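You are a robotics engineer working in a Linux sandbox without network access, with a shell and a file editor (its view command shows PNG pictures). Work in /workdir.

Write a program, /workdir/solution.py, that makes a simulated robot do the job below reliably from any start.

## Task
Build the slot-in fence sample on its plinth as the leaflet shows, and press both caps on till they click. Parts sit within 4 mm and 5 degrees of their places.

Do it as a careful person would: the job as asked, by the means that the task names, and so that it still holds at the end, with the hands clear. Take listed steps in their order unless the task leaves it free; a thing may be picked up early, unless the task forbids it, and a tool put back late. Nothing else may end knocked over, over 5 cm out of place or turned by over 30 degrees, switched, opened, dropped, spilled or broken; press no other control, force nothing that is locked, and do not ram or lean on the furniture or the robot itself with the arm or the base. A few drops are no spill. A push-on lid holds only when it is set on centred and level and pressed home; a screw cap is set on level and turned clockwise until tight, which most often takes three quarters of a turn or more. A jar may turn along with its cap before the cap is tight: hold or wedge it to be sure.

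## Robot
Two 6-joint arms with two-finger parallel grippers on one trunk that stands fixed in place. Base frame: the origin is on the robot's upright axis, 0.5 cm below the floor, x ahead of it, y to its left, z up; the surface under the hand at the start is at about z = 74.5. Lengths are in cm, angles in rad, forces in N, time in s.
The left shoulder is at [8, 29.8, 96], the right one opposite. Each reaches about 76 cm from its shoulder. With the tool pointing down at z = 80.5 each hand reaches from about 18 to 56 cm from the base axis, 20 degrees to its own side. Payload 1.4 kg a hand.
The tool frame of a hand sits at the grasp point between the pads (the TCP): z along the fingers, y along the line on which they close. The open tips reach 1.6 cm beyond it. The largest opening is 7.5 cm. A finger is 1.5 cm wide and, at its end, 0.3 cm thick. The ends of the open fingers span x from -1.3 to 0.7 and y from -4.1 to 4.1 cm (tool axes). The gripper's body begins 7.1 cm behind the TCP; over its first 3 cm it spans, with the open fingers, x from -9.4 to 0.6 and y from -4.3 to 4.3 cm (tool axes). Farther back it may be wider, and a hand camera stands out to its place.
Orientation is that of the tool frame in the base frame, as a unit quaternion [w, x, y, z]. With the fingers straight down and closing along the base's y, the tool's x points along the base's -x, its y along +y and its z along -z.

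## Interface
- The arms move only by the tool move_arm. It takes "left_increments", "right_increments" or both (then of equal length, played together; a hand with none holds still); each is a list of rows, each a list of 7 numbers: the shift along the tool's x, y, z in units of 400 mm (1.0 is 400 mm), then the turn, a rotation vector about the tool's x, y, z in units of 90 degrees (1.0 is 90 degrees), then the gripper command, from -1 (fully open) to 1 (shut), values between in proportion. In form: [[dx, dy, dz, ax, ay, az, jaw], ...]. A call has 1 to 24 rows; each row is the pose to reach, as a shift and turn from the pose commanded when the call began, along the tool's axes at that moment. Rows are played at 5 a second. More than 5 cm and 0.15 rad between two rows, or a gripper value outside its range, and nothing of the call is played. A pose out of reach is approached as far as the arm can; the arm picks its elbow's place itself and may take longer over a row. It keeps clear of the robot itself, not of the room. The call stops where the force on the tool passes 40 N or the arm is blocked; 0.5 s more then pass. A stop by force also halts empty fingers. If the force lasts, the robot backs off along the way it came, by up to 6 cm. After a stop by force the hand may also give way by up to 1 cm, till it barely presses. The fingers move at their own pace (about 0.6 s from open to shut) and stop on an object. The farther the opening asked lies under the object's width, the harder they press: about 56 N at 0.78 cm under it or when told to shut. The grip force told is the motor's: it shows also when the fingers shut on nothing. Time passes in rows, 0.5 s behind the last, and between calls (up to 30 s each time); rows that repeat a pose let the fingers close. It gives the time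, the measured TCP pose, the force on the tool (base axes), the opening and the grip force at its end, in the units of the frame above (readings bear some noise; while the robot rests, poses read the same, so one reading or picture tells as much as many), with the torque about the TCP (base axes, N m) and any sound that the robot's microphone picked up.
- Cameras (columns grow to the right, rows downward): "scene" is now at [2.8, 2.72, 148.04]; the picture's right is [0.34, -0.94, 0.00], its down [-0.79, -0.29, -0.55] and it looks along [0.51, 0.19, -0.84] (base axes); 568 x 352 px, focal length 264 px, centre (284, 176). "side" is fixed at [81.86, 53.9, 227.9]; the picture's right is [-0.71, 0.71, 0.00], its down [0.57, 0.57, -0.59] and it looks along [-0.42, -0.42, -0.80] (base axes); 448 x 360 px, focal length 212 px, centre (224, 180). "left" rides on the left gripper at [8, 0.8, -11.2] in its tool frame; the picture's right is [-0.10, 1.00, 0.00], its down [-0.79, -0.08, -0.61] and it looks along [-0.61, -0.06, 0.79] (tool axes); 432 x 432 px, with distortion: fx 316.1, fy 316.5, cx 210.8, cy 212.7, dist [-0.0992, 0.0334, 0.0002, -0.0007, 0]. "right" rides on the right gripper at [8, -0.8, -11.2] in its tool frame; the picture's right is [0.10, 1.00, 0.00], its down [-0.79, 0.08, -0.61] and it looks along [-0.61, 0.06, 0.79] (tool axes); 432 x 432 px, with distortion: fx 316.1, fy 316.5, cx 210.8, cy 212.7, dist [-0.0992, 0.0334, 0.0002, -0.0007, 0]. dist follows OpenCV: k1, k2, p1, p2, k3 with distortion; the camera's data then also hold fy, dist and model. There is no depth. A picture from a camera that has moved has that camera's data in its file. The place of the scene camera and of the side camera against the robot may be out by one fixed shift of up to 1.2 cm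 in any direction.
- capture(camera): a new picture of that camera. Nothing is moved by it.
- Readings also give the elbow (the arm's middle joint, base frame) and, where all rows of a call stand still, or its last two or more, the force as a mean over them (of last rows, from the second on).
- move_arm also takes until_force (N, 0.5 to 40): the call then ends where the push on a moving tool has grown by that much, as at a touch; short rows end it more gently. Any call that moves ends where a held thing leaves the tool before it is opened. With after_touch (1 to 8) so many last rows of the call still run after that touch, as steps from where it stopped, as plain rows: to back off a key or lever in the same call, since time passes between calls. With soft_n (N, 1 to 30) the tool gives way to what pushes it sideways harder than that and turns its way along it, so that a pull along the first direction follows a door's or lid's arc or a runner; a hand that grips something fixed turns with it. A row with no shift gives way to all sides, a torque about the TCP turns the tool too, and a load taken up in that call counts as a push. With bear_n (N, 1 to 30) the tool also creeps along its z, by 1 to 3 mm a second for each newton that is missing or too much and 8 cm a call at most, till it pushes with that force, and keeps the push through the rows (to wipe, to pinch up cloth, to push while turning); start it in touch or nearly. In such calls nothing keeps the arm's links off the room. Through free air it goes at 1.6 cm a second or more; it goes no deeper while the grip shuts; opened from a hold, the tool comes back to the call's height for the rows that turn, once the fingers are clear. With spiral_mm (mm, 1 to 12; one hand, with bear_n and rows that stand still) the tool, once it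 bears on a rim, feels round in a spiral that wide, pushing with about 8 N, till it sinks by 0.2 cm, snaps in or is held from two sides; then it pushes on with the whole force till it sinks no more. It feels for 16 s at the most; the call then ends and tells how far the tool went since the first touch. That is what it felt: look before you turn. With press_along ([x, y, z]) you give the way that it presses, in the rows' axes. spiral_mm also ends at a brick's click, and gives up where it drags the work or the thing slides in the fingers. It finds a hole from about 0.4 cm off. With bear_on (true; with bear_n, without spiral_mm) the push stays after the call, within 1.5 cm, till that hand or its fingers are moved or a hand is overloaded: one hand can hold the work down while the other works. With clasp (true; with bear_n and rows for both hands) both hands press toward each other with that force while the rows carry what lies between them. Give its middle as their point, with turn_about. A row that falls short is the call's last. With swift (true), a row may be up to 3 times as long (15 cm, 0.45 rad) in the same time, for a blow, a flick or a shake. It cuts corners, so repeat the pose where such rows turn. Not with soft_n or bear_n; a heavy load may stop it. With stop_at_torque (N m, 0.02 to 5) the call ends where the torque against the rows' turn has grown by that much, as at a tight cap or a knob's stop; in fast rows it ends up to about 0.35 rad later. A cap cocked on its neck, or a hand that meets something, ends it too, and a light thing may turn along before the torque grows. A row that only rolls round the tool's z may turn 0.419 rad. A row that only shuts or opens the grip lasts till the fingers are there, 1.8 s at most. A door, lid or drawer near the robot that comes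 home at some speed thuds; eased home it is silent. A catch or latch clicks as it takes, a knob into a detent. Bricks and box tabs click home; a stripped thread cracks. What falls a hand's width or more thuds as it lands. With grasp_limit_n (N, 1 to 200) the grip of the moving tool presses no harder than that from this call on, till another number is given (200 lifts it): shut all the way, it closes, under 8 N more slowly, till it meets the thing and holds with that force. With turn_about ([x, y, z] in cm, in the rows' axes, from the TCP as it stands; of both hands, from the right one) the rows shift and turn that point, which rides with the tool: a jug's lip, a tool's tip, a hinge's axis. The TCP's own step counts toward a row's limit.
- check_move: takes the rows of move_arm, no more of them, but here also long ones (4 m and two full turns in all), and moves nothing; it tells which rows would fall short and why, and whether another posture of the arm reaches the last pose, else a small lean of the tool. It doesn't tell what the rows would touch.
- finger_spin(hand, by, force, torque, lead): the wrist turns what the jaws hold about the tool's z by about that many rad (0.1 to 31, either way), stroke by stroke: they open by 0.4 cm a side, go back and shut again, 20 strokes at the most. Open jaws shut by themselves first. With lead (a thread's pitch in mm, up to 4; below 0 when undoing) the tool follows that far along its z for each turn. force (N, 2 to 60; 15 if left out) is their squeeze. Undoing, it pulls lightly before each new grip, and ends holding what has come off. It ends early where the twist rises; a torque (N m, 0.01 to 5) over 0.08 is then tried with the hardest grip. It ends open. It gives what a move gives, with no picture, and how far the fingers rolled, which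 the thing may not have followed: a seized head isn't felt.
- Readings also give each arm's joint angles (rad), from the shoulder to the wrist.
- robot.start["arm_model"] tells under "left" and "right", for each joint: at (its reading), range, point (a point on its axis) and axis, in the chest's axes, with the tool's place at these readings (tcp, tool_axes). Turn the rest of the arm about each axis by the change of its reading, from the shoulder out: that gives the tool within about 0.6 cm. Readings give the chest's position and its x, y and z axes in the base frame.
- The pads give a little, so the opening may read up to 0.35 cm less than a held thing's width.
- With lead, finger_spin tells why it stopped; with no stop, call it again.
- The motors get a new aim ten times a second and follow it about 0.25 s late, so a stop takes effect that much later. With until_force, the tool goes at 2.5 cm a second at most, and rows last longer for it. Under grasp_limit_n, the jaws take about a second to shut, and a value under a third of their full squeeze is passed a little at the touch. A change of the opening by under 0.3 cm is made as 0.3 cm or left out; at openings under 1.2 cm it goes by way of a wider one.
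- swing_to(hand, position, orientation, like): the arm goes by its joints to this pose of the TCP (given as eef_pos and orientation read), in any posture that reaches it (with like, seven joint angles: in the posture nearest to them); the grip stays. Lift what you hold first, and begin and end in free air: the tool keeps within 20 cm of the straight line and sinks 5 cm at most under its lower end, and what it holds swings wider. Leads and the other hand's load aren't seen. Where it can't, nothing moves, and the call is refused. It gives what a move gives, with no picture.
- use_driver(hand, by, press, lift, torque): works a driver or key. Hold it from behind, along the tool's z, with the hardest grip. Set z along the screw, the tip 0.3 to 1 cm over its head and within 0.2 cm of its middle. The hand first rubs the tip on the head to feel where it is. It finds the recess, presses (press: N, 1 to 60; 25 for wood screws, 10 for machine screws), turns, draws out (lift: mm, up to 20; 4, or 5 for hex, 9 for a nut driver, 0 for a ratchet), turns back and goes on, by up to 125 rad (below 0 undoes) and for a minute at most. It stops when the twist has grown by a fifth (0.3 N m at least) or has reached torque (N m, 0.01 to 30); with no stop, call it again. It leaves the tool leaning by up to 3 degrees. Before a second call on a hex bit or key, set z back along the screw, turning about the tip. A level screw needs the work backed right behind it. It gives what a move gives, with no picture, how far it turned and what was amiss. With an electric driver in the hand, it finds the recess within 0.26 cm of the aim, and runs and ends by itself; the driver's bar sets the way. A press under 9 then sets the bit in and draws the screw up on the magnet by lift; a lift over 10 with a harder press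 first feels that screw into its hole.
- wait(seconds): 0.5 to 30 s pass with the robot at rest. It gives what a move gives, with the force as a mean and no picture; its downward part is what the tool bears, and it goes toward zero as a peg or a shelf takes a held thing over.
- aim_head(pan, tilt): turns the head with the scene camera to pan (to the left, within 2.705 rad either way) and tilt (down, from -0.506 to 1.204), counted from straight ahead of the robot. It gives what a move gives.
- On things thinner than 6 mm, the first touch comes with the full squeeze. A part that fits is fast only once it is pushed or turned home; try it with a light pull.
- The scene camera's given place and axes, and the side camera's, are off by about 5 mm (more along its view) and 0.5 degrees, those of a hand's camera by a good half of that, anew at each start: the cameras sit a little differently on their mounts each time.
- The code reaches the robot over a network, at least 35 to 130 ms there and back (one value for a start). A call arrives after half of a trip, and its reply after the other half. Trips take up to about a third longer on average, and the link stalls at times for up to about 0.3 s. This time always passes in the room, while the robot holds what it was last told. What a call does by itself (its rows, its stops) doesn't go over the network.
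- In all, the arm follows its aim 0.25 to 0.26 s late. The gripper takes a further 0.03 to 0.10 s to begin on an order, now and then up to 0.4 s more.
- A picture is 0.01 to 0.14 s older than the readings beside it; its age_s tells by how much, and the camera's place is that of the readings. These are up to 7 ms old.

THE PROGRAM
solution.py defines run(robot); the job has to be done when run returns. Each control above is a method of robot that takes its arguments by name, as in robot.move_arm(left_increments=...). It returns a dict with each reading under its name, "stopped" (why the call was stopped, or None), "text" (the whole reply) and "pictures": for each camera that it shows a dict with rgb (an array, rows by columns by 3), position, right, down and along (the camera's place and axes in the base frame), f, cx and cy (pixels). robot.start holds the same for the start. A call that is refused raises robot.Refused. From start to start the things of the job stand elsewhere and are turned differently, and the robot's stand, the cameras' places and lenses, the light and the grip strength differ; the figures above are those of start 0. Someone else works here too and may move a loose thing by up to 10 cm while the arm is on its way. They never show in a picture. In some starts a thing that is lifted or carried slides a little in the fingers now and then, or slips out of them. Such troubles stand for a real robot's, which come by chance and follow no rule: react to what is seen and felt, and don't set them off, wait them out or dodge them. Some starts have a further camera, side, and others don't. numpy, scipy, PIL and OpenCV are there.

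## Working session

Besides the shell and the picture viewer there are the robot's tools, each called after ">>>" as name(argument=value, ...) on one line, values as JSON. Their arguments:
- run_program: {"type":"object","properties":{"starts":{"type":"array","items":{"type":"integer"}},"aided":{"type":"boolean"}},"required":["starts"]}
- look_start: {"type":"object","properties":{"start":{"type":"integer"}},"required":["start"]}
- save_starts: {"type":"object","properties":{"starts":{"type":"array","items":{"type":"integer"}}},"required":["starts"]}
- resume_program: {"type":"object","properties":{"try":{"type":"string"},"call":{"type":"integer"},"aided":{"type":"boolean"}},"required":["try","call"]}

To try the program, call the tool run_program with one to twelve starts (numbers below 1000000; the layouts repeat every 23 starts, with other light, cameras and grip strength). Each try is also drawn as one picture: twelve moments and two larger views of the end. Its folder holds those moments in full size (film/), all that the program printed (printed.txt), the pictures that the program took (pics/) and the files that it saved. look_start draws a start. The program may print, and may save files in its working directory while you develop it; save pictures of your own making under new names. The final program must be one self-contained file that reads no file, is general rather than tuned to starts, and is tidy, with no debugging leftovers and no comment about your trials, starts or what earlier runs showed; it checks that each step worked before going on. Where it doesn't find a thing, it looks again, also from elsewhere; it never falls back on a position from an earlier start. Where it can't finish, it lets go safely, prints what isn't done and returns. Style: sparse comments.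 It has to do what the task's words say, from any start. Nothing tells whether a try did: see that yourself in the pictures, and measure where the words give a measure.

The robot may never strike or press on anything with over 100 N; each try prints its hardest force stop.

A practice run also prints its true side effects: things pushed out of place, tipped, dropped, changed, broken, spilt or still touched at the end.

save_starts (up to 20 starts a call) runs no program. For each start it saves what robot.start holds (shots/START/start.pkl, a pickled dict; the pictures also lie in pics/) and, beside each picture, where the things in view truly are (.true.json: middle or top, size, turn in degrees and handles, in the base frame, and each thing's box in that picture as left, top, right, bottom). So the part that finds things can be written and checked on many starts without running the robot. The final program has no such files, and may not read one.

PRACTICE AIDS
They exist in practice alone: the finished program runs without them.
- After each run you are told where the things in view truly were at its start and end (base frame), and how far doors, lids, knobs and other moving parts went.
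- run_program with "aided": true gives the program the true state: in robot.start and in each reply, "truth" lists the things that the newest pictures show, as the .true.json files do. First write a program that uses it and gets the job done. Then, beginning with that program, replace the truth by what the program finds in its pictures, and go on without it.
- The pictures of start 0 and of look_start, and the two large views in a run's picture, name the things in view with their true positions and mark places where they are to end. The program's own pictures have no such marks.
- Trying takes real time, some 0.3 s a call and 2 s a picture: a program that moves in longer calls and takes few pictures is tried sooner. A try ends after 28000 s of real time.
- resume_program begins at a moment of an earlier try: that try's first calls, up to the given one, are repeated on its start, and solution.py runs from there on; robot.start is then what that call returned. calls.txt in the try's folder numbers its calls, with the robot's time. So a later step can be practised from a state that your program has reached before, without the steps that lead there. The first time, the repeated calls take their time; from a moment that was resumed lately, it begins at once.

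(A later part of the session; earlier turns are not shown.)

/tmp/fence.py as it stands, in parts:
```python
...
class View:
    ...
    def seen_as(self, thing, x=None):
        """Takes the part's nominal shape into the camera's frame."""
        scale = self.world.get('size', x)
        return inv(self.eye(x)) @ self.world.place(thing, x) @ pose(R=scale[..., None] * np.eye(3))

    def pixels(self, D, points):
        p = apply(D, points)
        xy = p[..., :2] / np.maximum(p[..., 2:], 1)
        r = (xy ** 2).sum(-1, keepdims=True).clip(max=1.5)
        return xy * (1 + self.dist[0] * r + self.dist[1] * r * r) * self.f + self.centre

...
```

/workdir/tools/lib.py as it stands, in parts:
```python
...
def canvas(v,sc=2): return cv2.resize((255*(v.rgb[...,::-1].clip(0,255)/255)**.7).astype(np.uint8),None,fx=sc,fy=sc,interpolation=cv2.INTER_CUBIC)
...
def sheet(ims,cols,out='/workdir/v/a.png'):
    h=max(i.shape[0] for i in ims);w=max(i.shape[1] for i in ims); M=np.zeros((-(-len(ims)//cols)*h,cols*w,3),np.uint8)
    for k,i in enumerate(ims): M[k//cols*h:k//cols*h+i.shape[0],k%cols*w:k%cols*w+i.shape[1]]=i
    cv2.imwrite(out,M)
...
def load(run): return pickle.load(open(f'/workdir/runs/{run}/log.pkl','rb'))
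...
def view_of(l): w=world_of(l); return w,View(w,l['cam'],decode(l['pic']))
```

>>> run_program(starts=[27,28,29,30,31,32,33,34,35,36,37,38], aided=true)

```text
start 27: the program ran to its end; ended at 109 s after 54 calls; force stops 0; side effects: none; picture: runs/023_start27/film.png
truly, at the start (base frame, cm): fence plinth middle [53.9, 22.6, 76.1], turned -76.0 degrees; grooved post middle [57.9, 46.8, 84.6], turned -98.0 degrees; grooved post middle [67.1, -6.0, 84.6], turned -68.0 degrees; fence rail middle [40.7, 53.8, 74.3], turned -76.0 degrees; larch slat middle [38.4, -1.7, 74.9], turned -113.0 degrees; larch slat middle [26.2, 43.5, 74.9], turned -115.0 degrees; larch slat middle [59.7, -11.3, 74.9], turned -82.0 degrees; teal slat middle [45.9, 54.5, 74.9], turned -85.0 degrees; larch slat middle [51.1, 53.2, 74.9], turned -79.0 degrees; fence rail middle [52.5, -8.1, 74.3], turned -74.0 degrees; pyramid cap middle [39.9, 33.1, 74.5], turned -102.0 degrees; pyramid cap middle [43.0, 15.1, 74.5], turned -43.0 degrees
truly, at the end (base frame, cm): fence plinth middle [53.9, 22.6, 76.1], turned -76.0 degrees; grooved post middle [57.9, 46.8, 84.6], turned -98.0 degrees; grooved post middle [67.1, -6.0, 84.6], turned -68.0 degrees; fence rail middle [40.7, 53.8, 74.3], turned -76.0 degrees; larch slat middle [38.4, -1.7, 74.9], turned -113.0 degrees; larch slat middle [26.2, 43.5, 74.9], turned -115.0 degrees; larch slat middle [59.7, -11.3, 74.9], turned -82.0 degrees; teal slat middle [45.9, 54.5, 74.9], turned -85.0 degrees; larch slat middle [51.1, 53.2, 74.9], turned -79.0 degrees; fence rail middle [52.5, -8.1, 74.3], turned -74.0 degrees; pyramid cap middle [39.9, 33.1, 74.5], turned -102.0 degrees; pyramid cap middle [43.0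, 15.1, 74.5], turned -43.0 degrees

start 28: the program ran to its end; ended at 121 s after 52 calls; force stops 0; side effects: none; picture: runs/023_start28/film.png
truly, at the start (base frame, cm): fence plinth middle [56.5, 16.0, 77.5], turned -93.0 degrees; grooved post middle [61.6, 46.2, 86.2], turned -97.0 degrees; grooved post middle [63.1, -7.2, 86.2], turned -51.0 degrees; fence rail middle [44.2, 48.2, 75.7], turned -96.0 degrees; larch slat middle [44.8, -5.8, 76.3], turned -83.0 degrees; larch slat middle [31.5, 33.6, 76.3], turned -74.0 degrees; larch slat middle [56.9, -17.5, 76.3], turned -83.0 degrees; teal slat middle [49.8, 51.7, 76.3], turned -82.0 degrees; larch slat middle [55.1, 50.6, 76.3], turned -81.0 degrees; fence rail middle [50.4, -16.6, 75.7], turned -80.0 degrees; pyramid cap middle [41.5, 26.0, 75.9], turned -64.0 degrees; pyramid cap middle [40.1, 17.0, 75.9], turned -105.0 degrees
truly, at the end (base frame, cm): fence plinth middle [56.5, 16.0, 77.5], turned -93.0 degrees; grooved post middle [61.6, 46.2, 86.2], turned -97.0 degrees; grooved post middle [63.1, -7.2, 86.2], turned -51.0 degrees; fence rail middle [44.2, 48.2, 75.7], turned -96.0 degrees; larch slat middle [44.8, -5.8, 76.3], turned -83.0 degrees; larch slat middle [31.5, 33.6, 76.3], turned -74.0 degrees; larch slat middle [56.9, -17.5, 76.3], turned -83.0 degrees; teal slat middle [49.8, 51.7, 76.3], turned -82.0 degrees; larch slat middle [55.1, 50.6, 76.3], turned -81.0 degrees; fence rail middle [50.4, -16.6, 75.7], turned -80.0 degrees; pyramid cap middle [41.5, 26.0, 75.9], turned -64.0 degrees; pyramid cap middle [40.1, 17.0, 75.9], turned -105.0 degrees

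start 29: the program ran to its end; ended at 118 s after 53 calls; force stops 0; side effects: none; picture: runs/023_start29/film.png
truly, at the start (base frame, cm): fence plinth middle [59.6, 3.9, 77.0], turned -97.0 degrees; grooved post middle [69.4, 34.1, 86.3], turned -124.0 degrees; grooved post middle [57.7, -25.9, 86.3], turned -94.0 degrees; fence rail middle [51.4, 34.7, 75.0], turned -97.0 degrees; larch slat middle [45.0, -16.0, 75.6], turned -96.0 degrees; larch slat middle [34.7, 29.5, 75.6], turned -96.0 degrees; larch slat middle [50.9, -29.4, 75.6], turned -98.0 degrees; teal slat middle [58.2, 35.5, 75.6], turned -97.0 degrees; larch slat middle [62.3, 35.7, 75.6], turned -95.0 degrees; fence rail middle [36.4, -23.6, 75.0], turned -93.0 degrees; pyramid cap middle [45.2, 8.4, 75.2], turned -78.0 degrees; pyramid cap middle [39.9, 0.0, 75.2], turned -103.0 degrees
truly, at the end (base frame, cm): fence plinth middle [59.6, 3.9, 77.0], turned -97.0 degrees; grooved post middle [69.4, 34.1, 86.3], turned -124.0 degrees; grooved post middle [57.7, -25.9, 86.3], turned -94.0 degrees; fence rail middle [51.4, 34.7, 75.0], turned -97.0 degrees; larch slat middle [45.0, -16.0, 75.6], turned -96.0 degrees; larch slat middle [34.7, 29.5, 75.6], turned -96.0 degrees; larch slat middle [50.9, -29.4, 75.6], turned -98.0 degrees; teal slat middle [58.2, 35.5, 75.6], turned -97.0 degrees; larch slat middle [62.3, 35.7, 75.6], turned -95.0 degrees; fence rail middle [36.4, -23.6, 75.0], turned -93.0 degrees; pyramid cap middle [45.2, 8.4, 75.2], turned -78.0 degrees; pyramid cap middle [39.9, 0.0, 75.2], turned -103.0 degrees; fence sample leaflet middle [80.9, -3.2, 87.2], turned -100.0 degrees

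start 30: the program ran to its end; ended at 125 s after 54 calls; force stops 0; side effects: none; picture: runs/023_start30/film.png
truly, at the start (base frame, cm): fence plinth middle [56.9, 14.3, 75.9], turned -74.0 degrees; grooved post middle [61.8, 42.2, 84.1], turned -93.0 degrees; grooved post middle [66.9, -15.3, 84.1], turned -93.0 degrees; fence rail middle [43.6, 49.6, 74.2], turned -77.0 degrees; larch slat middle [35.4, -7.5, 74.7], turned -84.0 degrees; larch slat middle [33.6, 32.8, 74.7], turned -111.0 degrees; larch slat middle [43.1, -5.4, 74.7], turned -102.0 degrees; teal slat middle [51.6, 47.4, 74.7], turned -80.0 degrees; larch slat middle [56.4, 45.6, 74.7], turned -81.0 degrees; fence rail middle [53.3, -19.0, 74.2], turned -81.0 degrees; pyramid cap middle [38.2, 14.2, 74.4], turned -104.0 degrees; pyramid cap middle [44.5, 8.1, 74.4], turned -79.0 degrees; fence sample leaflet middle [77.5, 19.2, 86.1], turned -80.0 degrees
truly, at the end (base frame, cm): fence plinth middle [56.9, 14.3, 75.9], turned -74.0 degrees; grooved post middle [61.8, 42.2, 84.1], turned -93.0 degrees; grooved post middle [66.9, -15.3, 84.1], turned -93.0 degrees; fence rail middle [43.6, 49.6, 74.2], turned -77.0 degrees; larch slat middle [35.4, -7.5, 74.7], turned -84.0 degrees; larch slat middle [33.6, 32.8, 74.7], turned -111.0 degrees; larch slat middle [43.1, -5.4, 74.7], turned -102.0 degrees; teal slat middle [51.6, 47.4, 74.7], turned -80.0 degrees; larch slat middle [56.4, 45.6, 74.7], turned -81.0 degrees; fence rail middle [53.3, -19.0, 74.2], turned -81.0 degrees; pyramid cap middle [38.2, 14.2, 74.4], turned -104.0 degrees; pyramid cap middle [44.5, 8.1, 74.4], turned -79.0 degrees

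start 31: the program ran to its end; ended at 118 s after 54 calls; force stops 0; side effects: none; picture: runs/023_start31/film.png
truly, at the start (base frame, cm): fence plinth middle [60.7, 3.3, 76.6], turned -96.0 degrees; grooved post middle [70.2, 34.4, 84.9], turned -117.0 degrees; grooved post middle [67.9, -24.2, 84.9], turned -87.0 degrees; fence rail middle [50.6, 29.8, 74.8], turned -97.0 degrees; larch slat middle [37.8, -15.7, 75.4], turned -96.0 degrees; larch slat middle [38.9, 28.0, 75.4], turned -70.0 degrees; larch slat middle [52.4, -28.2, 75.4], turned -86.0 degrees; teal slat middle [56.3, 39.3, 75.4], turned -85.0 degrees; larch slat middle [61.4, 34.4, 75.4], turned -91.0 degrees; fence rail middle [47.8, -22.8, 74.8], turned -94.0 degrees; pyramid cap middle [44.5, 12.8, 75.0], turned -115.0 degrees; pyramid cap middle [43.0, 3.4, 75.0], turned -87.0 degrees
truly, at the end (base frame, cm): fence plinth middle [60.7, 3.3, 76.6], turned -96.0 degrees; grooved post middle [70.2, 34.4, 84.9], turned -117.0 degrees; grooved post middle [67.9, -24.2, 84.9], turned -87.0 degrees; fence rail middle [50.6, 29.8, 74.8], turned -97.0 degrees; larch slat middle [37.8, -15.7, 75.4], turned -96.0 degrees; larch slat middle [38.9, 28.0, 75.4], turned -70.0 degrees; larch slat middle [52.4, -28.2, 75.4], turned -86.0 degrees; teal slat middle [56.3, 39.3, 75.4], turned -85.0 degrees; larch slat middle [61.4, 34.4, 75.4], turned -91.0 degrees; fence rail middle [47.8, -22.8, 74.8], turned -94.0 degrees; pyramid cap middle [44.5, 12.8, 75.0], turned -115.0 degrees; pyramid cap middle [43.0, 3.4, 75.0], turned -87.0 degrees

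start 32: the program ran to its end; ended at 114 s after 54 calls; force stops 0; side effects: none; picture: runs/023_start32/film.png
truly, at the start (base frame, cm): fence plinth middle [55.8, 8.1, 75.8], turned -93.0 degrees; grooved post middle [68.4, 31.7, 84.7], turned -111.0 degrees; grooved post middle [61.6, -21.2, 84.7], turned -121.0 degrees; fence rail middle [50.3, 38.0, 73.9], turned -96.0 degrees; larch slat middle [31.5, -19.1, 74.6], turned -94.0 degrees; larch slat middle [36.0, 34.4, 74.6], turned -91.0 degrees; larch slat middle [53.0, -25.1, 74.6], turned -92.0 degrees; teal slat middle [56.0, 40.8, 74.6], turned -98.0 degrees; larch slat middle [62.5, 38.6, 74.6], turned -96.0 degrees; fence rail middle [47.0, -26.4, 73.9], turned -102.0 degrees; pyramid cap middle [43.4, 19.7, 74.2], turned -99.0 degrees; pyramid cap middle [43.5, -2.2, 74.2], turned -90.0 degrees
truly, at the end (base frame, cm): fence plinth middle [55.8, 8.1, 75.8], turned -93.0 degrees; grooved post middle [68.4, 31.7, 84.7], turned -111.0 degrees; grooved post middle [61.6, -21.2, 84.7], turned -121.0 degrees; fence rail middle [50.3, 38.0, 73.9], turned -96.0 degrees; larch slat middle [31.5, -19.1, 74.6], turned -94.0 degrees; larch slat middle [36.0, 34.4, 74.6], turned -91.0 degrees; larch slat middle [53.0, -25.1, 74.6], turned -92.0 degrees; teal slat middle [56.0, 40.8, 74.6], turned -98.0 degrees; larch slat middle [62.5, 38.6, 74.6], turned -96.0 degrees; fence rail middle [47.0, -26.4, 73.9], turned -102.0 degrees; pyramid cap middle [43.4, 19.7, 74.2], turned -99.0 degrees; pyramid cap middle [43.5, -2.2, 74.2], turned -90.0 degrees

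start 33: the program ran to its end; ended at 117 s after 53 calls; force stops 0; side effects: none; picture: runs/023_start33/film.png
truly, at the start (base frame, cm): fence plinth middle [52.5, 21.3, 76.3], turned -79.0 degrees; grooved post middle [61.6, 50.0, 85.5], turned -49.0 degrees; grooved post middle [62.4, -0.2, 85.5], turned -39.0 degrees; fence rail middle [37.9, 54.8, 74.4], turned -97.0 degrees; larch slat middle [36.4, -5.5, 75.0], turned -92.0 degrees; larch slat middle [26.3, 47.4, 75.0], turned -71.0 degrees; larch slat middle [57.6, -12.2, 75.0], turned -67.0 degrees; teal slat middle [52.4, 56.7, 75.0], turned -79.0 degrees; larch slat middle [47.6, 55.5, 75.0], turned -78.0 degrees; fence rail middle [51.5, -10.6, 74.4], turned -76.0 degrees; pyramid cap middle [36.0, 25.1, 74.6], turned -107.0 degrees; pyramid cap middle [37.8, 14.6, 74.6], turned -80.0 degrees
truly, at the end (base frame, cm): fence plinth middle [52.5, 21.3, 76.3], turned -79.0 degrees; grooved post middle [61.6, 50.0, 85.5], turned -49.0 degrees; grooved post middle [62.4, -0.2, 85.5], turned -39.0 degrees; fence rail middle [37.9, 54.8, 74.4], turned -97.0 degrees; larch slat middle [36.4, -5.5, 75.0], turned -92.0 degrees; larch slat middle [26.3, 47.4, 75.0], turned -71.0 degrees; larch slat middle [57.6, -12.2, 75.0], turned -67.0 degrees; teal slat middle [52.4, 56.7, 75.0], turned -79.0 degrees; larch slat middle [47.6, 55.5, 75.0], turned -78.0 degrees; fence rail middle [51.5, -10.6, 74.4], turned -76.0 degrees; pyramid cap middle [36.0, 25.1, 74.6], turned -107.0 degrees; pyramid cap middle [37.8, 14.6, 74.6], turned -80.0 degrees

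start 34: the program ran to its end; ended at 115 s after 55 calls; force stops 0; side effects: none; picture: runs/023_start34/film.png
truly, at the start (base frame, cm): fence plinth middle [56.1, 16.1, 76.8], turned -82.0 degrees; grooved post middle [64.6, 39.3, 85.8], turned -64.0 degrees; grooved post middle [67.9, -9.5, 85.8], turned -46.0 degrees; fence rail middle [43.7, 48.2, 74.9], turned -82.0 degrees; larch slat middle [45.5, -7.0, 75.5], turned -97.0 degrees; larch slat middle [34.6, 35.0, 75.5], turned -106.0 degrees; larch slat middle [57.8, -18.1, 75.5], turned -80.0 degrees; teal slat middle [50.1, 50.3, 75.5], turned -91.0 degrees; larch slat middle [56.7, 50.1, 75.5], turned -80.0 degrees; fence rail middle [53.7, -19.0, 74.9], turned -84.0 degrees; pyramid cap middle [39.7, 18.8, 75.1], turned -106.0 degrees; pyramid cap middle [43.9, 8.1, 75.1], turned -69.0 degrees
truly, at the end (base frame, cm): fence plinth middle [56.1, 16.1, 76.8], turned -82.0 degrees; grooved post middle [64.6, 39.3, 85.8], turned -64.0 degrees; grooved post middle [67.9, -9.5, 85.8], turned -46.0 degrees; fence rail middle [43.7, 48.2, 74.9], turned -82.0 degrees; larch slat middle [45.5, -7.0, 75.5], turned -97.0 degrees; larch slat middle [34.6, 35.0, 75.5], turned -106.0 degrees; larch slat middle [57.8, -18.1, 75.5], turned -80.0 degrees; teal slat middle [50.1, 50.3, 75.5], turned -91.0 degrees; larch slat middle [56.7, 50.1, 75.5], turned -80.0 degrees; fence rail middle [53.7, -19.0, 74.9], turned -84.0 degrees; pyramid cap middle [39.7, 18.8, 75.1], turned -106.0 degrees; pyramid cap middle [43.9, 8.1, 75.1], turned -69.0 degrees

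start 35: the program ran to its end; ended at 111 s after 52 calls; force stops 0; side effects: none; picture: runs/023_start35/film.png
truly, at the start (base frame, cm): fence plinth middle [56.0, 20.3, 75.9], turned -80.0 degrees; grooved post middle [56.2, 54.9, 84.0], turned -78.0 degrees; grooved post middle [67.0, -2.8, 84.0], turned -46.0 degrees; fence rail middle [37.9, 48.5, 74.2], turned -78.0 degrees; larch slat middle [51.5, -14.8, 74.7], turned -90.0 degrees; larch slat middle [32.5, 37.5, 74.7], turned -97.0 degrees; larch slat middle [60.8, -11.9, 74.7], turned -93.0 degrees; teal slat middle [40.6, 56.0, 74.7], turned -78.0 degrees; larch slat middle [49.2, 47.7, 74.7], turned -80.0 degrees; fence rail middle [38.6, -3.2, 74.2], turned -69.0 degrees; pyramid cap middle [39.3, 21.1, 74.3], turned -75.0 degrees; pyramid cap middle [43.9, 12.1, 74.3], turned -58.0 degrees; fence sample leaflet middle [72.5, 29.1, 86.1], turned -76.0 degrees
truly, at the end (base frame, cm): fence plinth middle [56.0, 20.3, 75.9], turned -80.0 degrees; grooved post middle [56.2, 54.9, 84.0], turned -78.0 degrees; grooved post middle [67.0, -2.8, 84.0], turned -46.0 degrees; fence rail middle [37.9, 48.5, 74.2], turned -78.0 degrees; larch slat middle [51.5, -14.8, 74.7], turned -90.0 degrees; larch slat middle [32.5, 37.5, 74.7], turned -97.0 degrees; larch slat middle [60.8, -11.9, 74.7], turned -93.0 degrees; teal slat middle [40.6, 56.0, 74.7], turned -78.0 degrees; larch slat middle [49.2, 47.7, 74.7], turned -80.0 degrees; fence rail middle [38.6, -3.2, 74.2], turned -69.0 degrees; pyramid cap middle [39.3, 21.1, 74.3], turned -75.0 degrees; pyramid cap middle [43.9, 12.1, 74.3], turned -58.0 degrees

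start 36: the program ran to its end; ended at 123 s after 54 calls; force stops 0; side effects: none; picture: runs/023_start36/film.png
truly, at the start (base frame, cm): fence plinth middle [56.9, 3.0, 75.7], turned -99.0 degrees; grooved post middle [73.4, 28.1, 84.0], turned -82.0 degrees; grooved post middle [58.3, -19.1, 84.0], turned -66.0 degrees; fence rail middle [53.2, 38.4, 73.9], turned -105.0 degrees; larch slat middle [30.8, -12.7, 74.5], turned -104.0 degrees; larch slat middle [41.8, 32.4, 74.5], turned -80.0 degrees; larch slat middle [52.8, -32.5, 74.5], turned -101.0 degrees; teal slat middle [58.4, 34.2, 74.5], turned -100.0 degrees; larch slat middle [65.5, 33.0, 74.5], turned -97.0 degrees; fence rail middle [36.7, -11.5, 73.9], turned -93.0 degrees; pyramid cap middle [45.4, 5.6, 74.1], turned -105.0 degrees; pyramid cap middle [43.5, -2.0, 74.1], turned -97.0 degrees
truly, at the end (base frame, cm): fence plinth middle [56.9, 3.0, 75.7], turned -99.0 degrees; grooved post middle [73.4, 28.1, 84.0], turned -82.0 degrees; grooved post middle [58.3, -19.1, 84.0], turned -66.0 degrees; fence rail middle [53.2, 38.4, 73.9], turned -105.0 degrees; larch slat middle [30.8, -12.7, 74.5], turned -104.0 degrees; larch slat middle [41.8, 32.4, 74.5], turned -80.0 degrees; larch slat middle [52.8, -32.5, 74.5], turned -101.0 degrees; teal slat middle [58.4, 34.2, 74.5], turned -100.0 degrees; larch slat middle [65.5, 33.0, 74.5], turned -97.0 degrees; fence rail middle [36.7, -11.5, 73.9], turned -93.0 degrees; pyramid cap middle [45.4, 5.6, 74.1], turned -105.0 degrees; pyramid cap middle [43.5, -2.0, 74.1], turned -97.0 degrees

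start 37: the program ran to its end; ended at 126 s after 55 calls; force stops 0; side effects: none; picture: runs/023_start37/film.png
truly, at the start (base frame, cm): fence plinth middle [57.9, 13.3, 77.2], turned -82.0 degrees; grooved post middle [66.5, 39.1, 86.0], turned -109.0 degrees; grooved post middle [62.9, -12.1, 86.0], turned -59.0 degrees; fence rail middle [45.4, 45.4, 75.2], turned -89.0 degrees; larch slat middle [38.0, -13.8, 75.9], turned -119.0 degrees; larch slat middle [38.2, 40.9, 75.9], turned -98.0 degrees; larch slat middle [54.6, -18.5, 75.9], turned -93.0 degrees; teal slat middle [53.1, 45.4, 75.9], turned -84.0 degrees; larch slat middle [59.0, 47.4, 75.9], turned -99.0 degrees; fence rail middle [49.3, -21.1, 75.2], turned -88.0 degrees; pyramid cap middle [45.8, 17.4, 75.5], turned -89.0 degrees; pyramid cap middle [43.1, 3.9, 75.5], turned -104.0 degrees
truly, at the end (base frame, cm): fence plinth middle [57.9, 13.3, 77.2], turned -82.0 degrees; grooved post middle [66.5, 39.1, 86.0], turned -109.0 degrees; grooved post middle [62.9, -12.1, 86.0], turned -59.0 degrees; fence rail middle [45.4, 45.4, 75.2], turned -89.0 degrees; larch slat middle [38.0, -13.8, 75.9], turned -119.0 degrees; larch slat middle [38.2, 40.9, 75.9], turned -98.0 degrees; larch slat middle [54.6, -18.5, 75.9], turned -93.0 degrees; teal slat middle [53.1, 45.4, 75.9], turned -84.0 degrees; larch slat middle [59.0, 47.4, 75.9], turned -99.0 degrees; fence rail middle [49.3, -21.1, 75.2], turned -88.0 degrees; pyramid cap middle [45.8, 17.4, 75.5], turned -89.0 degrees; pyramid cap middle [43.1, 3.9, 75.5], turned -104.0 degrees

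start 38: the program ran to its end; ended at 126 s after 55 calls; force stops 0; side effects: none; picture: runs/023_start38/film.png
truly, at the start (base frame, cm): fence plinth middle [54.0, 14.7, 76.4], turned -81.0 degrees; grooved post middle [62.7, 39.9, 84.4], turned -80.0 degrees; grooved post middle [61.9, -13.1, 84.4], turned -70.0 degrees; fence rail middle [33.2, 35.5, 74.7], turned -97.0 degrees; larch slat middle [37.6, -14.2, 75.3], turned -110.0 degrees; larch slat middle [40.5, 50.9, 75.3], turned -72.0 degrees; larch slat middle [55.9, -15.9, 75.3], turned -75.0 degrees; teal slat middle [49.6, 46.8, 75.3], turned -87.0 degrees; larch slat middle [55.3, 46.5, 75.3], turned -71.0 degrees; fence rail middle [48.8, -15.8, 74.7], turned -82.0 degrees; pyramid cap middle [39.8, 15.6, 74.9], turned -77.0 degrees; pyramid cap middle [43.7, 6.1, 74.9], turned -83.0 degrees
truly, at the end (base frame, cm): fence plinth middle [54.0, 14.7, 76.4], turned -81.0 degrees; grooved post middle [62.7, 39.9, 84.4], turned -80.0 degrees; grooved post middle [61.9, -13.1, 84.4], turned -70.0 degrees; fence rail middle [33.2, 35.5, 74.7], turned -97.0 degrees; larch slat middle [37.6, -14.2, 75.3], turned -110.0 degrees; larch slat middle [40.5, 50.9, 75.3], turned -72.0 degrees; larch slat middle [55.9, -15.9, 75.3], turned -75.0 degrees; teal slat middle [49.6, 46.8, 75.3], turned -87.0 degrees; larch slat middle [55.3, 46.5, 75.3], turned -71.0 degrees; fence rail middle [48.8, -15.8, 74.7], turned -82.0 degrees; pyramid cap middle [39.8, 15.6, 74.9], turned -77.0 degrees; pyramid cap middle [43.7, 6.1, 74.9], turned -83.0 degrees
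```

>>> run_program(starts=[16,17,18,19,20,21,22], aided=true)

```text
start 16: the program ran to its end; ended at 129 s after 56 calls; force stops 0; side effects: none; picture: runs/024_start16/film.png
truly, at the start (base frame, cm): fence plinth middle [58.5, 7.9, 76.4], turned -85.0 degrees; grooved post middle [73.3, 33.1, 85.2], turned -114.0 degrees; grooved post middle [70.0, -21.2, 85.2], turned -54.0 degrees; fence rail middle [47.9, 41.9, 74.5], turned -87.0 degrees; larch slat middle [31.5, -12.7, 75.1], turned -82.0 degrees; larch slat middle [36.1, 40.2, 75.1], turned -55.0 degrees; larch slat middle [54.7, -22.2, 75.1], turned -87.0 degrees; teal slat middle [55.1, 42.4, 75.1], turned -81.0 degrees; larch slat middle [64.2, 40.9, 75.1], turned -98.0 degrees; fence rail middle [48.0, -21.9, 74.5], turned -85.0 degrees; pyramid cap middle [39.9, 15.1, 74.7], turned -126.0 degrees; pyramid cap middle [42.3, 5.0, 74.7], turned -87.0 degrees
truly, at the end (base frame, cm): fence plinth middle [58.5, 7.9, 76.4], turned -85.0 degrees; grooved post middle [73.3, 33.1, 85.2], turned -114.0 degrees; grooved post middle [70.0, -21.2, 85.2], turned -54.0 degrees; fence rail middle [47.9, 41.9, 74.5], turned -87.0 degrees; larch slat middle [31.5, -12.7, 75.1], turned -82.0 degrees; larch slat middle [36.1, 40.2, 75.1], turned -55.0 degrees; larch slat middle [54.7, -22.2, 75.1], turned -87.0 degrees; teal slat middle [55.1, 42.4, 75.1], turned -81.0 degrees; larch slat middle [64.2, 40.9, 75.1], turned -98.0 degrees; fence rail middle [48.0, -21.9, 74.5], turned -85.0 degrees; pyramid cap middle [39.9, 15.1, 74.7], turned -126.0 degrees; pyramid cap middle [42.3, 5.0, 74.7], turned -87.0 degrees

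start 17: the program ran to its end; ended at 111 s after 52 calls; force stops 0; side effects: none; picture: runs/024_start17/film.png
truly, at the start (base frame, cm): fence plinth middle [60.8, 7.6, 76.7], turned -91.0 degrees; grooved post middle [68.2, 38.1, 85.2], turned -113.0 degrees; grooved post middle [61.3, -17.3, 85.2], turned -103.0 degrees; fence rail middle [49.7, 38.0, 74.9], turned -82.0 degrees; larch slat middle [43.8, -10.9, 75.5], turned -87.0 degrees; larch slat middle [40.2, 42.6, 75.5], turned -108.0 degrees; larch slat middle [49.9, -11.8, 75.5], turned -88.0 degrees; teal slat middle [55.5, 40.9, 75.5], turned -91.0 degrees; larch slat middle [60.7, 35.7, 75.5], turned -94.0 degrees; fence rail middle [37.8, -12.5, 74.9], turned -93.0 degrees; pyramid cap middle [43.0, 20.2, 75.1], turned -60.0 degrees; pyramid cap middle [49.4, 12.6, 75.1], turned -85.0 degrees
truly, at the end (base frame, cm): fence plinth middle [60.8, 7.6, 76.7], turned -91.0 degrees; grooved post middle [68.2, 38.1, 85.2], turned -113.0 degrees; grooved post middle [61.3, -17.3, 85.2], turned -103.0 degrees; fence rail middle [49.7, 38.0, 74.9], turned -82.0 degrees; larch slat middle [43.8, -10.9, 75.5], turned -87.0 degrees; larch slat middle [40.2, 42.6, 75.5], turned -108.0 degrees; larch slat middle [49.9, -11.8, 75.5], turned -88.0 degrees; teal slat middle [55.5, 40.9, 75.5], turned -91.0 degrees; larch slat middle [60.7, 35.7, 75.5], turned -94.0 degrees; fence rail middle [37.8, -12.5, 74.9], turned -93.0 degrees; pyramid cap middle [43.0, 20.2, 75.1], turned -60.0 degrees; pyramid cap middle [49.4, 12.6, 75.1], turned -85.0 degrees

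start 18: the program ran to its end; ended at 113 s after 53 calls; force stops 0; side effects: none; picture: runs/024_start18/film.png
truly, at the start (base frame, cm): fence plinth middle [54.1, 16.9, 76.7], turned -83.0 degrees; grooved post middle [65.7, 46.4, 84.6], turned -98.0 degrees; grooved post middle [65.9, -6.7, 84.6], turned -101.0 degrees; fence rail middle [41.5, 44.3, 74.9], turned -89.0 degrees; larch slat middle [41.8, -17.9, 75.5], turned -109.0 degrees; larch slat middle [24.5, 39.3, 75.5], turned -98.0 degrees; larch slat middle [58.2, -13.7, 75.5], turned -75.0 degrees; teal slat middle [48.0, 45.4, 75.5], turned -74.0 degrees; larch slat middle [58.6, 49.4, 75.5], turned -76.0 degrees; fence rail middle [51.7, -18.7, 74.9], turned -78.0 degrees; pyramid cap middle [38.9, 26.0, 75.1], turned -87.0 degrees; pyramid cap middle [44.0, 8.7, 75.1], turned -58.0 degrees
truly, at the end (base frame, cm): fence plinth middle [54.1, 16.9, 76.7], turned -83.0 degrees; grooved post middle [65.7, 46.4, 84.6], turned -98.0 degrees; grooved post middle [65.9, -6.7, 84.6], turned -101.0 degrees; fence rail middle [41.5, 44.3, 74.9], turned -89.0 degrees; larch slat middle [41.8, -17.9, 75.5], turned -109.0 degrees; larch slat middle [24.5, 39.3, 75.5], turned -98.0 degrees; larch slat middle [58.2, -13.7, 75.5], turned -75.0 degrees; teal slat middle [48.0, 45.4, 75.5], turned -74.0 degrees; larch slat middle [58.6, 49.4, 75.5], turned -76.0 degrees; fence rail middle [51.7, -18.7, 74.9], turned -78.0 degrees; pyramid cap middle [38.9, 26.0, 75.1], turned -87.0 degrees; pyramid cap middle [44.0, 8.7, 75.1], turned -58.0 degrees

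start 19: the program ran to its end; ended at 114 s after 54 calls; force stops 0; side effects: none; picture: runs/024_start19/film.png
truly, at the start (base frame, cm): fence plinth middle [50.8, 25.0, 76.3], turned -70.0 degrees; grooved post middle [58.4, 53.1, 84.9], turned -73.0 degrees; grooved post middle [61.6, 2.1, 84.9], turned -64.0 degrees; fence rail middle [33.5, 52.0, 74.4], turned -78.0 degrees; larch slat middle [35.7, -6.5, 75.0], turned -67.0 degrees; larch slat middle [27.1, 47.9, 75.0], turned -78.0 degrees; larch slat middle [44.5, -9.7, 75.0], turned -74.0 degrees; teal slat middle [39.5, 53.2, 75.0], turned -69.0 degrees; larch slat middle [45.0, 57.4, 75.0], turned -75.0 degrees; fence rail middle [51.6, -11.5, 74.4], turned -82.0 degrees; pyramid cap middle [35.4, 26.5, 74.6], turned -98.0 degrees; pyramid cap middle [41.8, 12.6, 74.6], turned -61.0 degrees
truly, at the end (base frame, cm): fence plinth middle [50.8, 25.0, 76.3], turned -70.0 degrees; grooved post middle [58.4, 53.1, 84.9], turned -73.0 degrees; grooved post middle [61.6, 2.1, 84.9], turned -64.0 degrees; fence rail middle [33.5, 52.0, 74.4], turned -78.0 degrees; larch slat middle [35.7, -6.5, 75.0], turned -67.0 degrees; larch slat middle [27.1, 47.9, 75.0], turned -78.0 degrees; larch slat middle [44.5, -9.7, 75.0], turned -74.0 degrees; teal slat middle [39.5, 53.2, 75.0], turned -69.0 degrees; larch slat middle [45.0, 57.4, 75.0], turned -75.0 degrees; fence rail middle [51.6, -11.5, 74.4], turned -82.0 degrees; pyramid cap middle [35.4, 26.5, 74.6], turned -98.0 degrees; pyramid cap middle [41.8, 12.6, 74.6], turned -61.0 degrees

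start 20: the program ran to its end; ended at 128 s after 56 calls; force stops 0; side effects: none; picture: runs/024_start20/film.png
truly, at the start (base frame, cm): fence plinth middle [53.2, 24.0, 76.1], turned -81.0 degrees; grooved post middle [57.3, 47.8, 84.6], turned -83.0 degrees; grooved post middle [70.9, 3.1, 84.6], turned -79.0 degrees; fence rail middle [27.2, 48.2, 74.3], turned -87.0 degrees; larch slat middle [38.1, -6.7, 74.9], turned -96.0 degrees; larch slat middle [32.5, 50.1, 74.9], turned -78.0 degrees; larch slat middle [63.0, -8.5, 74.9], turned -89.0 degrees; teal slat middle [44.7, 56.4, 74.9], turned -79.0 degrees; larch slat middle [49.0, 56.6, 74.9], turned -76.0 degrees; fence rail middle [52.9, -7.1, 74.3], turned -74.0 degrees; pyramid cap middle [34.3, 26.0, 74.5], turned -82.0 degrees; pyramid cap middle [36.9, 16.9, 74.5], turned -73.0 degrees
truly, at the end (base frame, cm): fence plinth middle [53.2, 24.0, 76.1], turned -81.0 degrees; grooved post middle [57.3, 47.8, 84.6], turned -83.0 degrees; grooved post middle [70.9, 3.1, 84.6], turned -79.0 degrees; fence rail middle [27.2, 48.2, 74.3], turned -87.0 degrees; larch slat middle [38.1, -6.7, 74.9], turned -96.0 degrees; larch slat middle [32.5, 50.1, 74.9], turned -78.0 degrees; larch slat middle [63.0, -8.5, 74.9], turned -89.0 degrees; teal slat middle [44.7, 56.4, 74.9], turned -79.0 degrees; larch slat middle [49.0, 56.6, 74.9], turned -76.0 degrees; fence rail middle [52.9, -7.1, 74.3], turned -74.0 degrees; pyramid cap middle [34.3, 26.0, 74.5], turned -82.0 degrees; pyramid cap middle [36.9, 16.9, 74.5], turned -73.0 degrees

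start 21: the program ran to its end; ended at 118 s after 54 calls; force stops 0; side effects: none; picture: runs/024_start21/film.png
truly, at the start (base frame, cm): fence plinth middle [53.1, 16.0, 75.6], turned -89.0 degrees; grooved post middle [64.2, 42.6, 83.7], turned -60.0 degrees; grooved post middle [72.5, -11.8, 83.7], turned -70.0 degrees; fence rail middle [45.3, 48.6, 73.9], turned -91.0 degrees; larch slat middle [35.8, -11.6, 74.5], turned -94.0 degrees; larch slat middle [36.3, 44.8, 74.5], turned -116.0 degrees; larch slat middle [60.9, -16.4, 74.5], turned -49.0 degrees; teal slat middle [53.1, 45.8, 74.5], turned -84.0 degrees; larch slat middle [57.9, 47.0, 74.5], turned -86.0 degrees; fence rail middle [48.0, -21.2, 73.9], turned -91.0 degrees; pyramid cap middle [37.9, 18.9, 74.1], turned -89.0 degrees; pyramid cap middle [42.1, 6.0, 74.1], turned -112.0 degrees; fence sample leaflet middle [72.9, 15.8, 86.1], turned -88.0 degrees
truly, at the end (base frame, cm): fence plinth middle [53.1, 16.0, 75.6], turned -89.0 degrees; grooved post middle [64.2, 42.6, 83.7], turned -60.0 degrees; grooved post middle [72.5, -11.8, 83.7], turned -70.0 degrees; fence rail middle [45.3, 48.6, 73.9], turned -91.0 degrees; larch slat middle [35.8, -11.6, 74.5], turned -94.0 degrees; larch slat middle [36.3, 44.8, 74.5], turned -116.0 degrees; larch slat middle [60.9, -16.4, 74.5], turned -49.0 degrees; teal slat middle [53.1, 45.8, 74.5], turned -84.0 degrees; larch slat middle [57.9, 47.0, 74.5], turned -86.0 degrees; fence rail middle [48.0, -21.2, 73.9], turned -91.0 degrees; pyramid cap middle [37.9, 18.9, 74.1], turned -89.0 degrees; pyramid cap middle [42.1, 6.0, 74.1], turned -112.0 degrees

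start 22: the program ran to its end; ended at 126 s after 57 calls; force stops 0; side effects: none; picture: runs/024_start22/film.png
truly, at the start (base frame, cm): fence plinth middle [57.2, 12.8, 77.3], turned -83.0 degrees; grooved post middle [72.0, 40.4, 86.2], turned -64.0 degrees; grooved post middle [64.2, -20.1, 86.2], turned -59.0 degrees; fence rail middle [54.2, 43.6, 75.4], turned -81.0 degrees; larch slat middle [44.8, -25.2, 76.0], turned -97.0 degrees; larch slat middle [33.3, 39.2, 76.0], turned -79.0 degrees; larch slat middle [54.0, -21.9, 76.0], turned -105.0 degrees; teal slat middle [64.3, 44.1, 76.0], turned -86.0 degrees; larch slat middle [59.7, 42.8, 76.0], turned -90.0 degrees; fence rail middle [38.3, -15.5, 75.4], turned -94.0 degrees; pyramid cap middle [43.1, 15.9, 75.6], turned -89.0 degrees; pyramid cap middle [41.1, 7.7, 75.6], turned -54.0 degrees
truly, at the end (base frame, cm): fence plinth middle [57.2, 12.8, 77.3], turned -83.0 degrees; grooved post middle [72.0, 40.4, 86.2], turned -64.0 degrees; grooved post middle [64.2, -20.1, 86.2], turned -59.0 degrees; fence rail middle [54.2, 43.6, 75.4], turned -81.0 degrees; larch slat middle [44.8, -25.2, 76.0], turned -97.0 degrees; larch slat middle [33.3, 39.2, 76.0], turned -79.0 degrees; larch slat middle [54.0, -21.9, 76.0], turned -105.0 degrees; teal slat middle [64.3, 44.1, 76.0], turned -86.0 degrees; larch slat middle [59.7, 42.8, 76.0], turned -90.0 degrees; fence rail middle [38.3, -15.5, 75.4], turned -94.0 degrees; pyramid cap middle [43.1, 15.9, 75.6], turned -89.0 degrees; pyramid cap middle [41.1, 7.7, 75.6], turned -54.0 degrees
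```

```bash
cd /workdir/tools; export OMP_NUM_THREADS=1; cat > q8.py <<'EOF'
from lib import *
D={}
for d in sorted(glob.glob('/workdir/runs/02[234]_*')):
    L=load(os.path.basename(d))['looks']; D[int(d.split('start')[1])]=L
pickle.dump({k:[L[0]]+[l for l in L[2:] if l['n']>=[a for a in L[2:] if a['cam']=='scene'][0]['n']] for k,L in D.items()},open('det.pkl','wb'))
ims=[]
for k in sorted(D)[:12]:
    w,v=view_of(D[k][1]); c=v.pixels(v.seen_as(w.plinth),np.zeros((1,3)))[0].astype(int)
    im=cv2.copyMakeBorder(canvas(v,1),150,150,200,200,0)[c[1]+20:c[1]+260,c[0]+20:c[0]+380]
    im=cv2.resize(im,None,fx=1.5,fy=1.5,interpolation=cv2.INTER_CUBIC); cv2.putText(im,str(k),(3,16),0,.6,(0,255,255),2); ims.append(im)
sheet(ims,3)
EOF
python q8.py; grep -h "plinth!" ../runs/02[34]*/dev.txt | cut -c1-80
```

```text
(no output)
```

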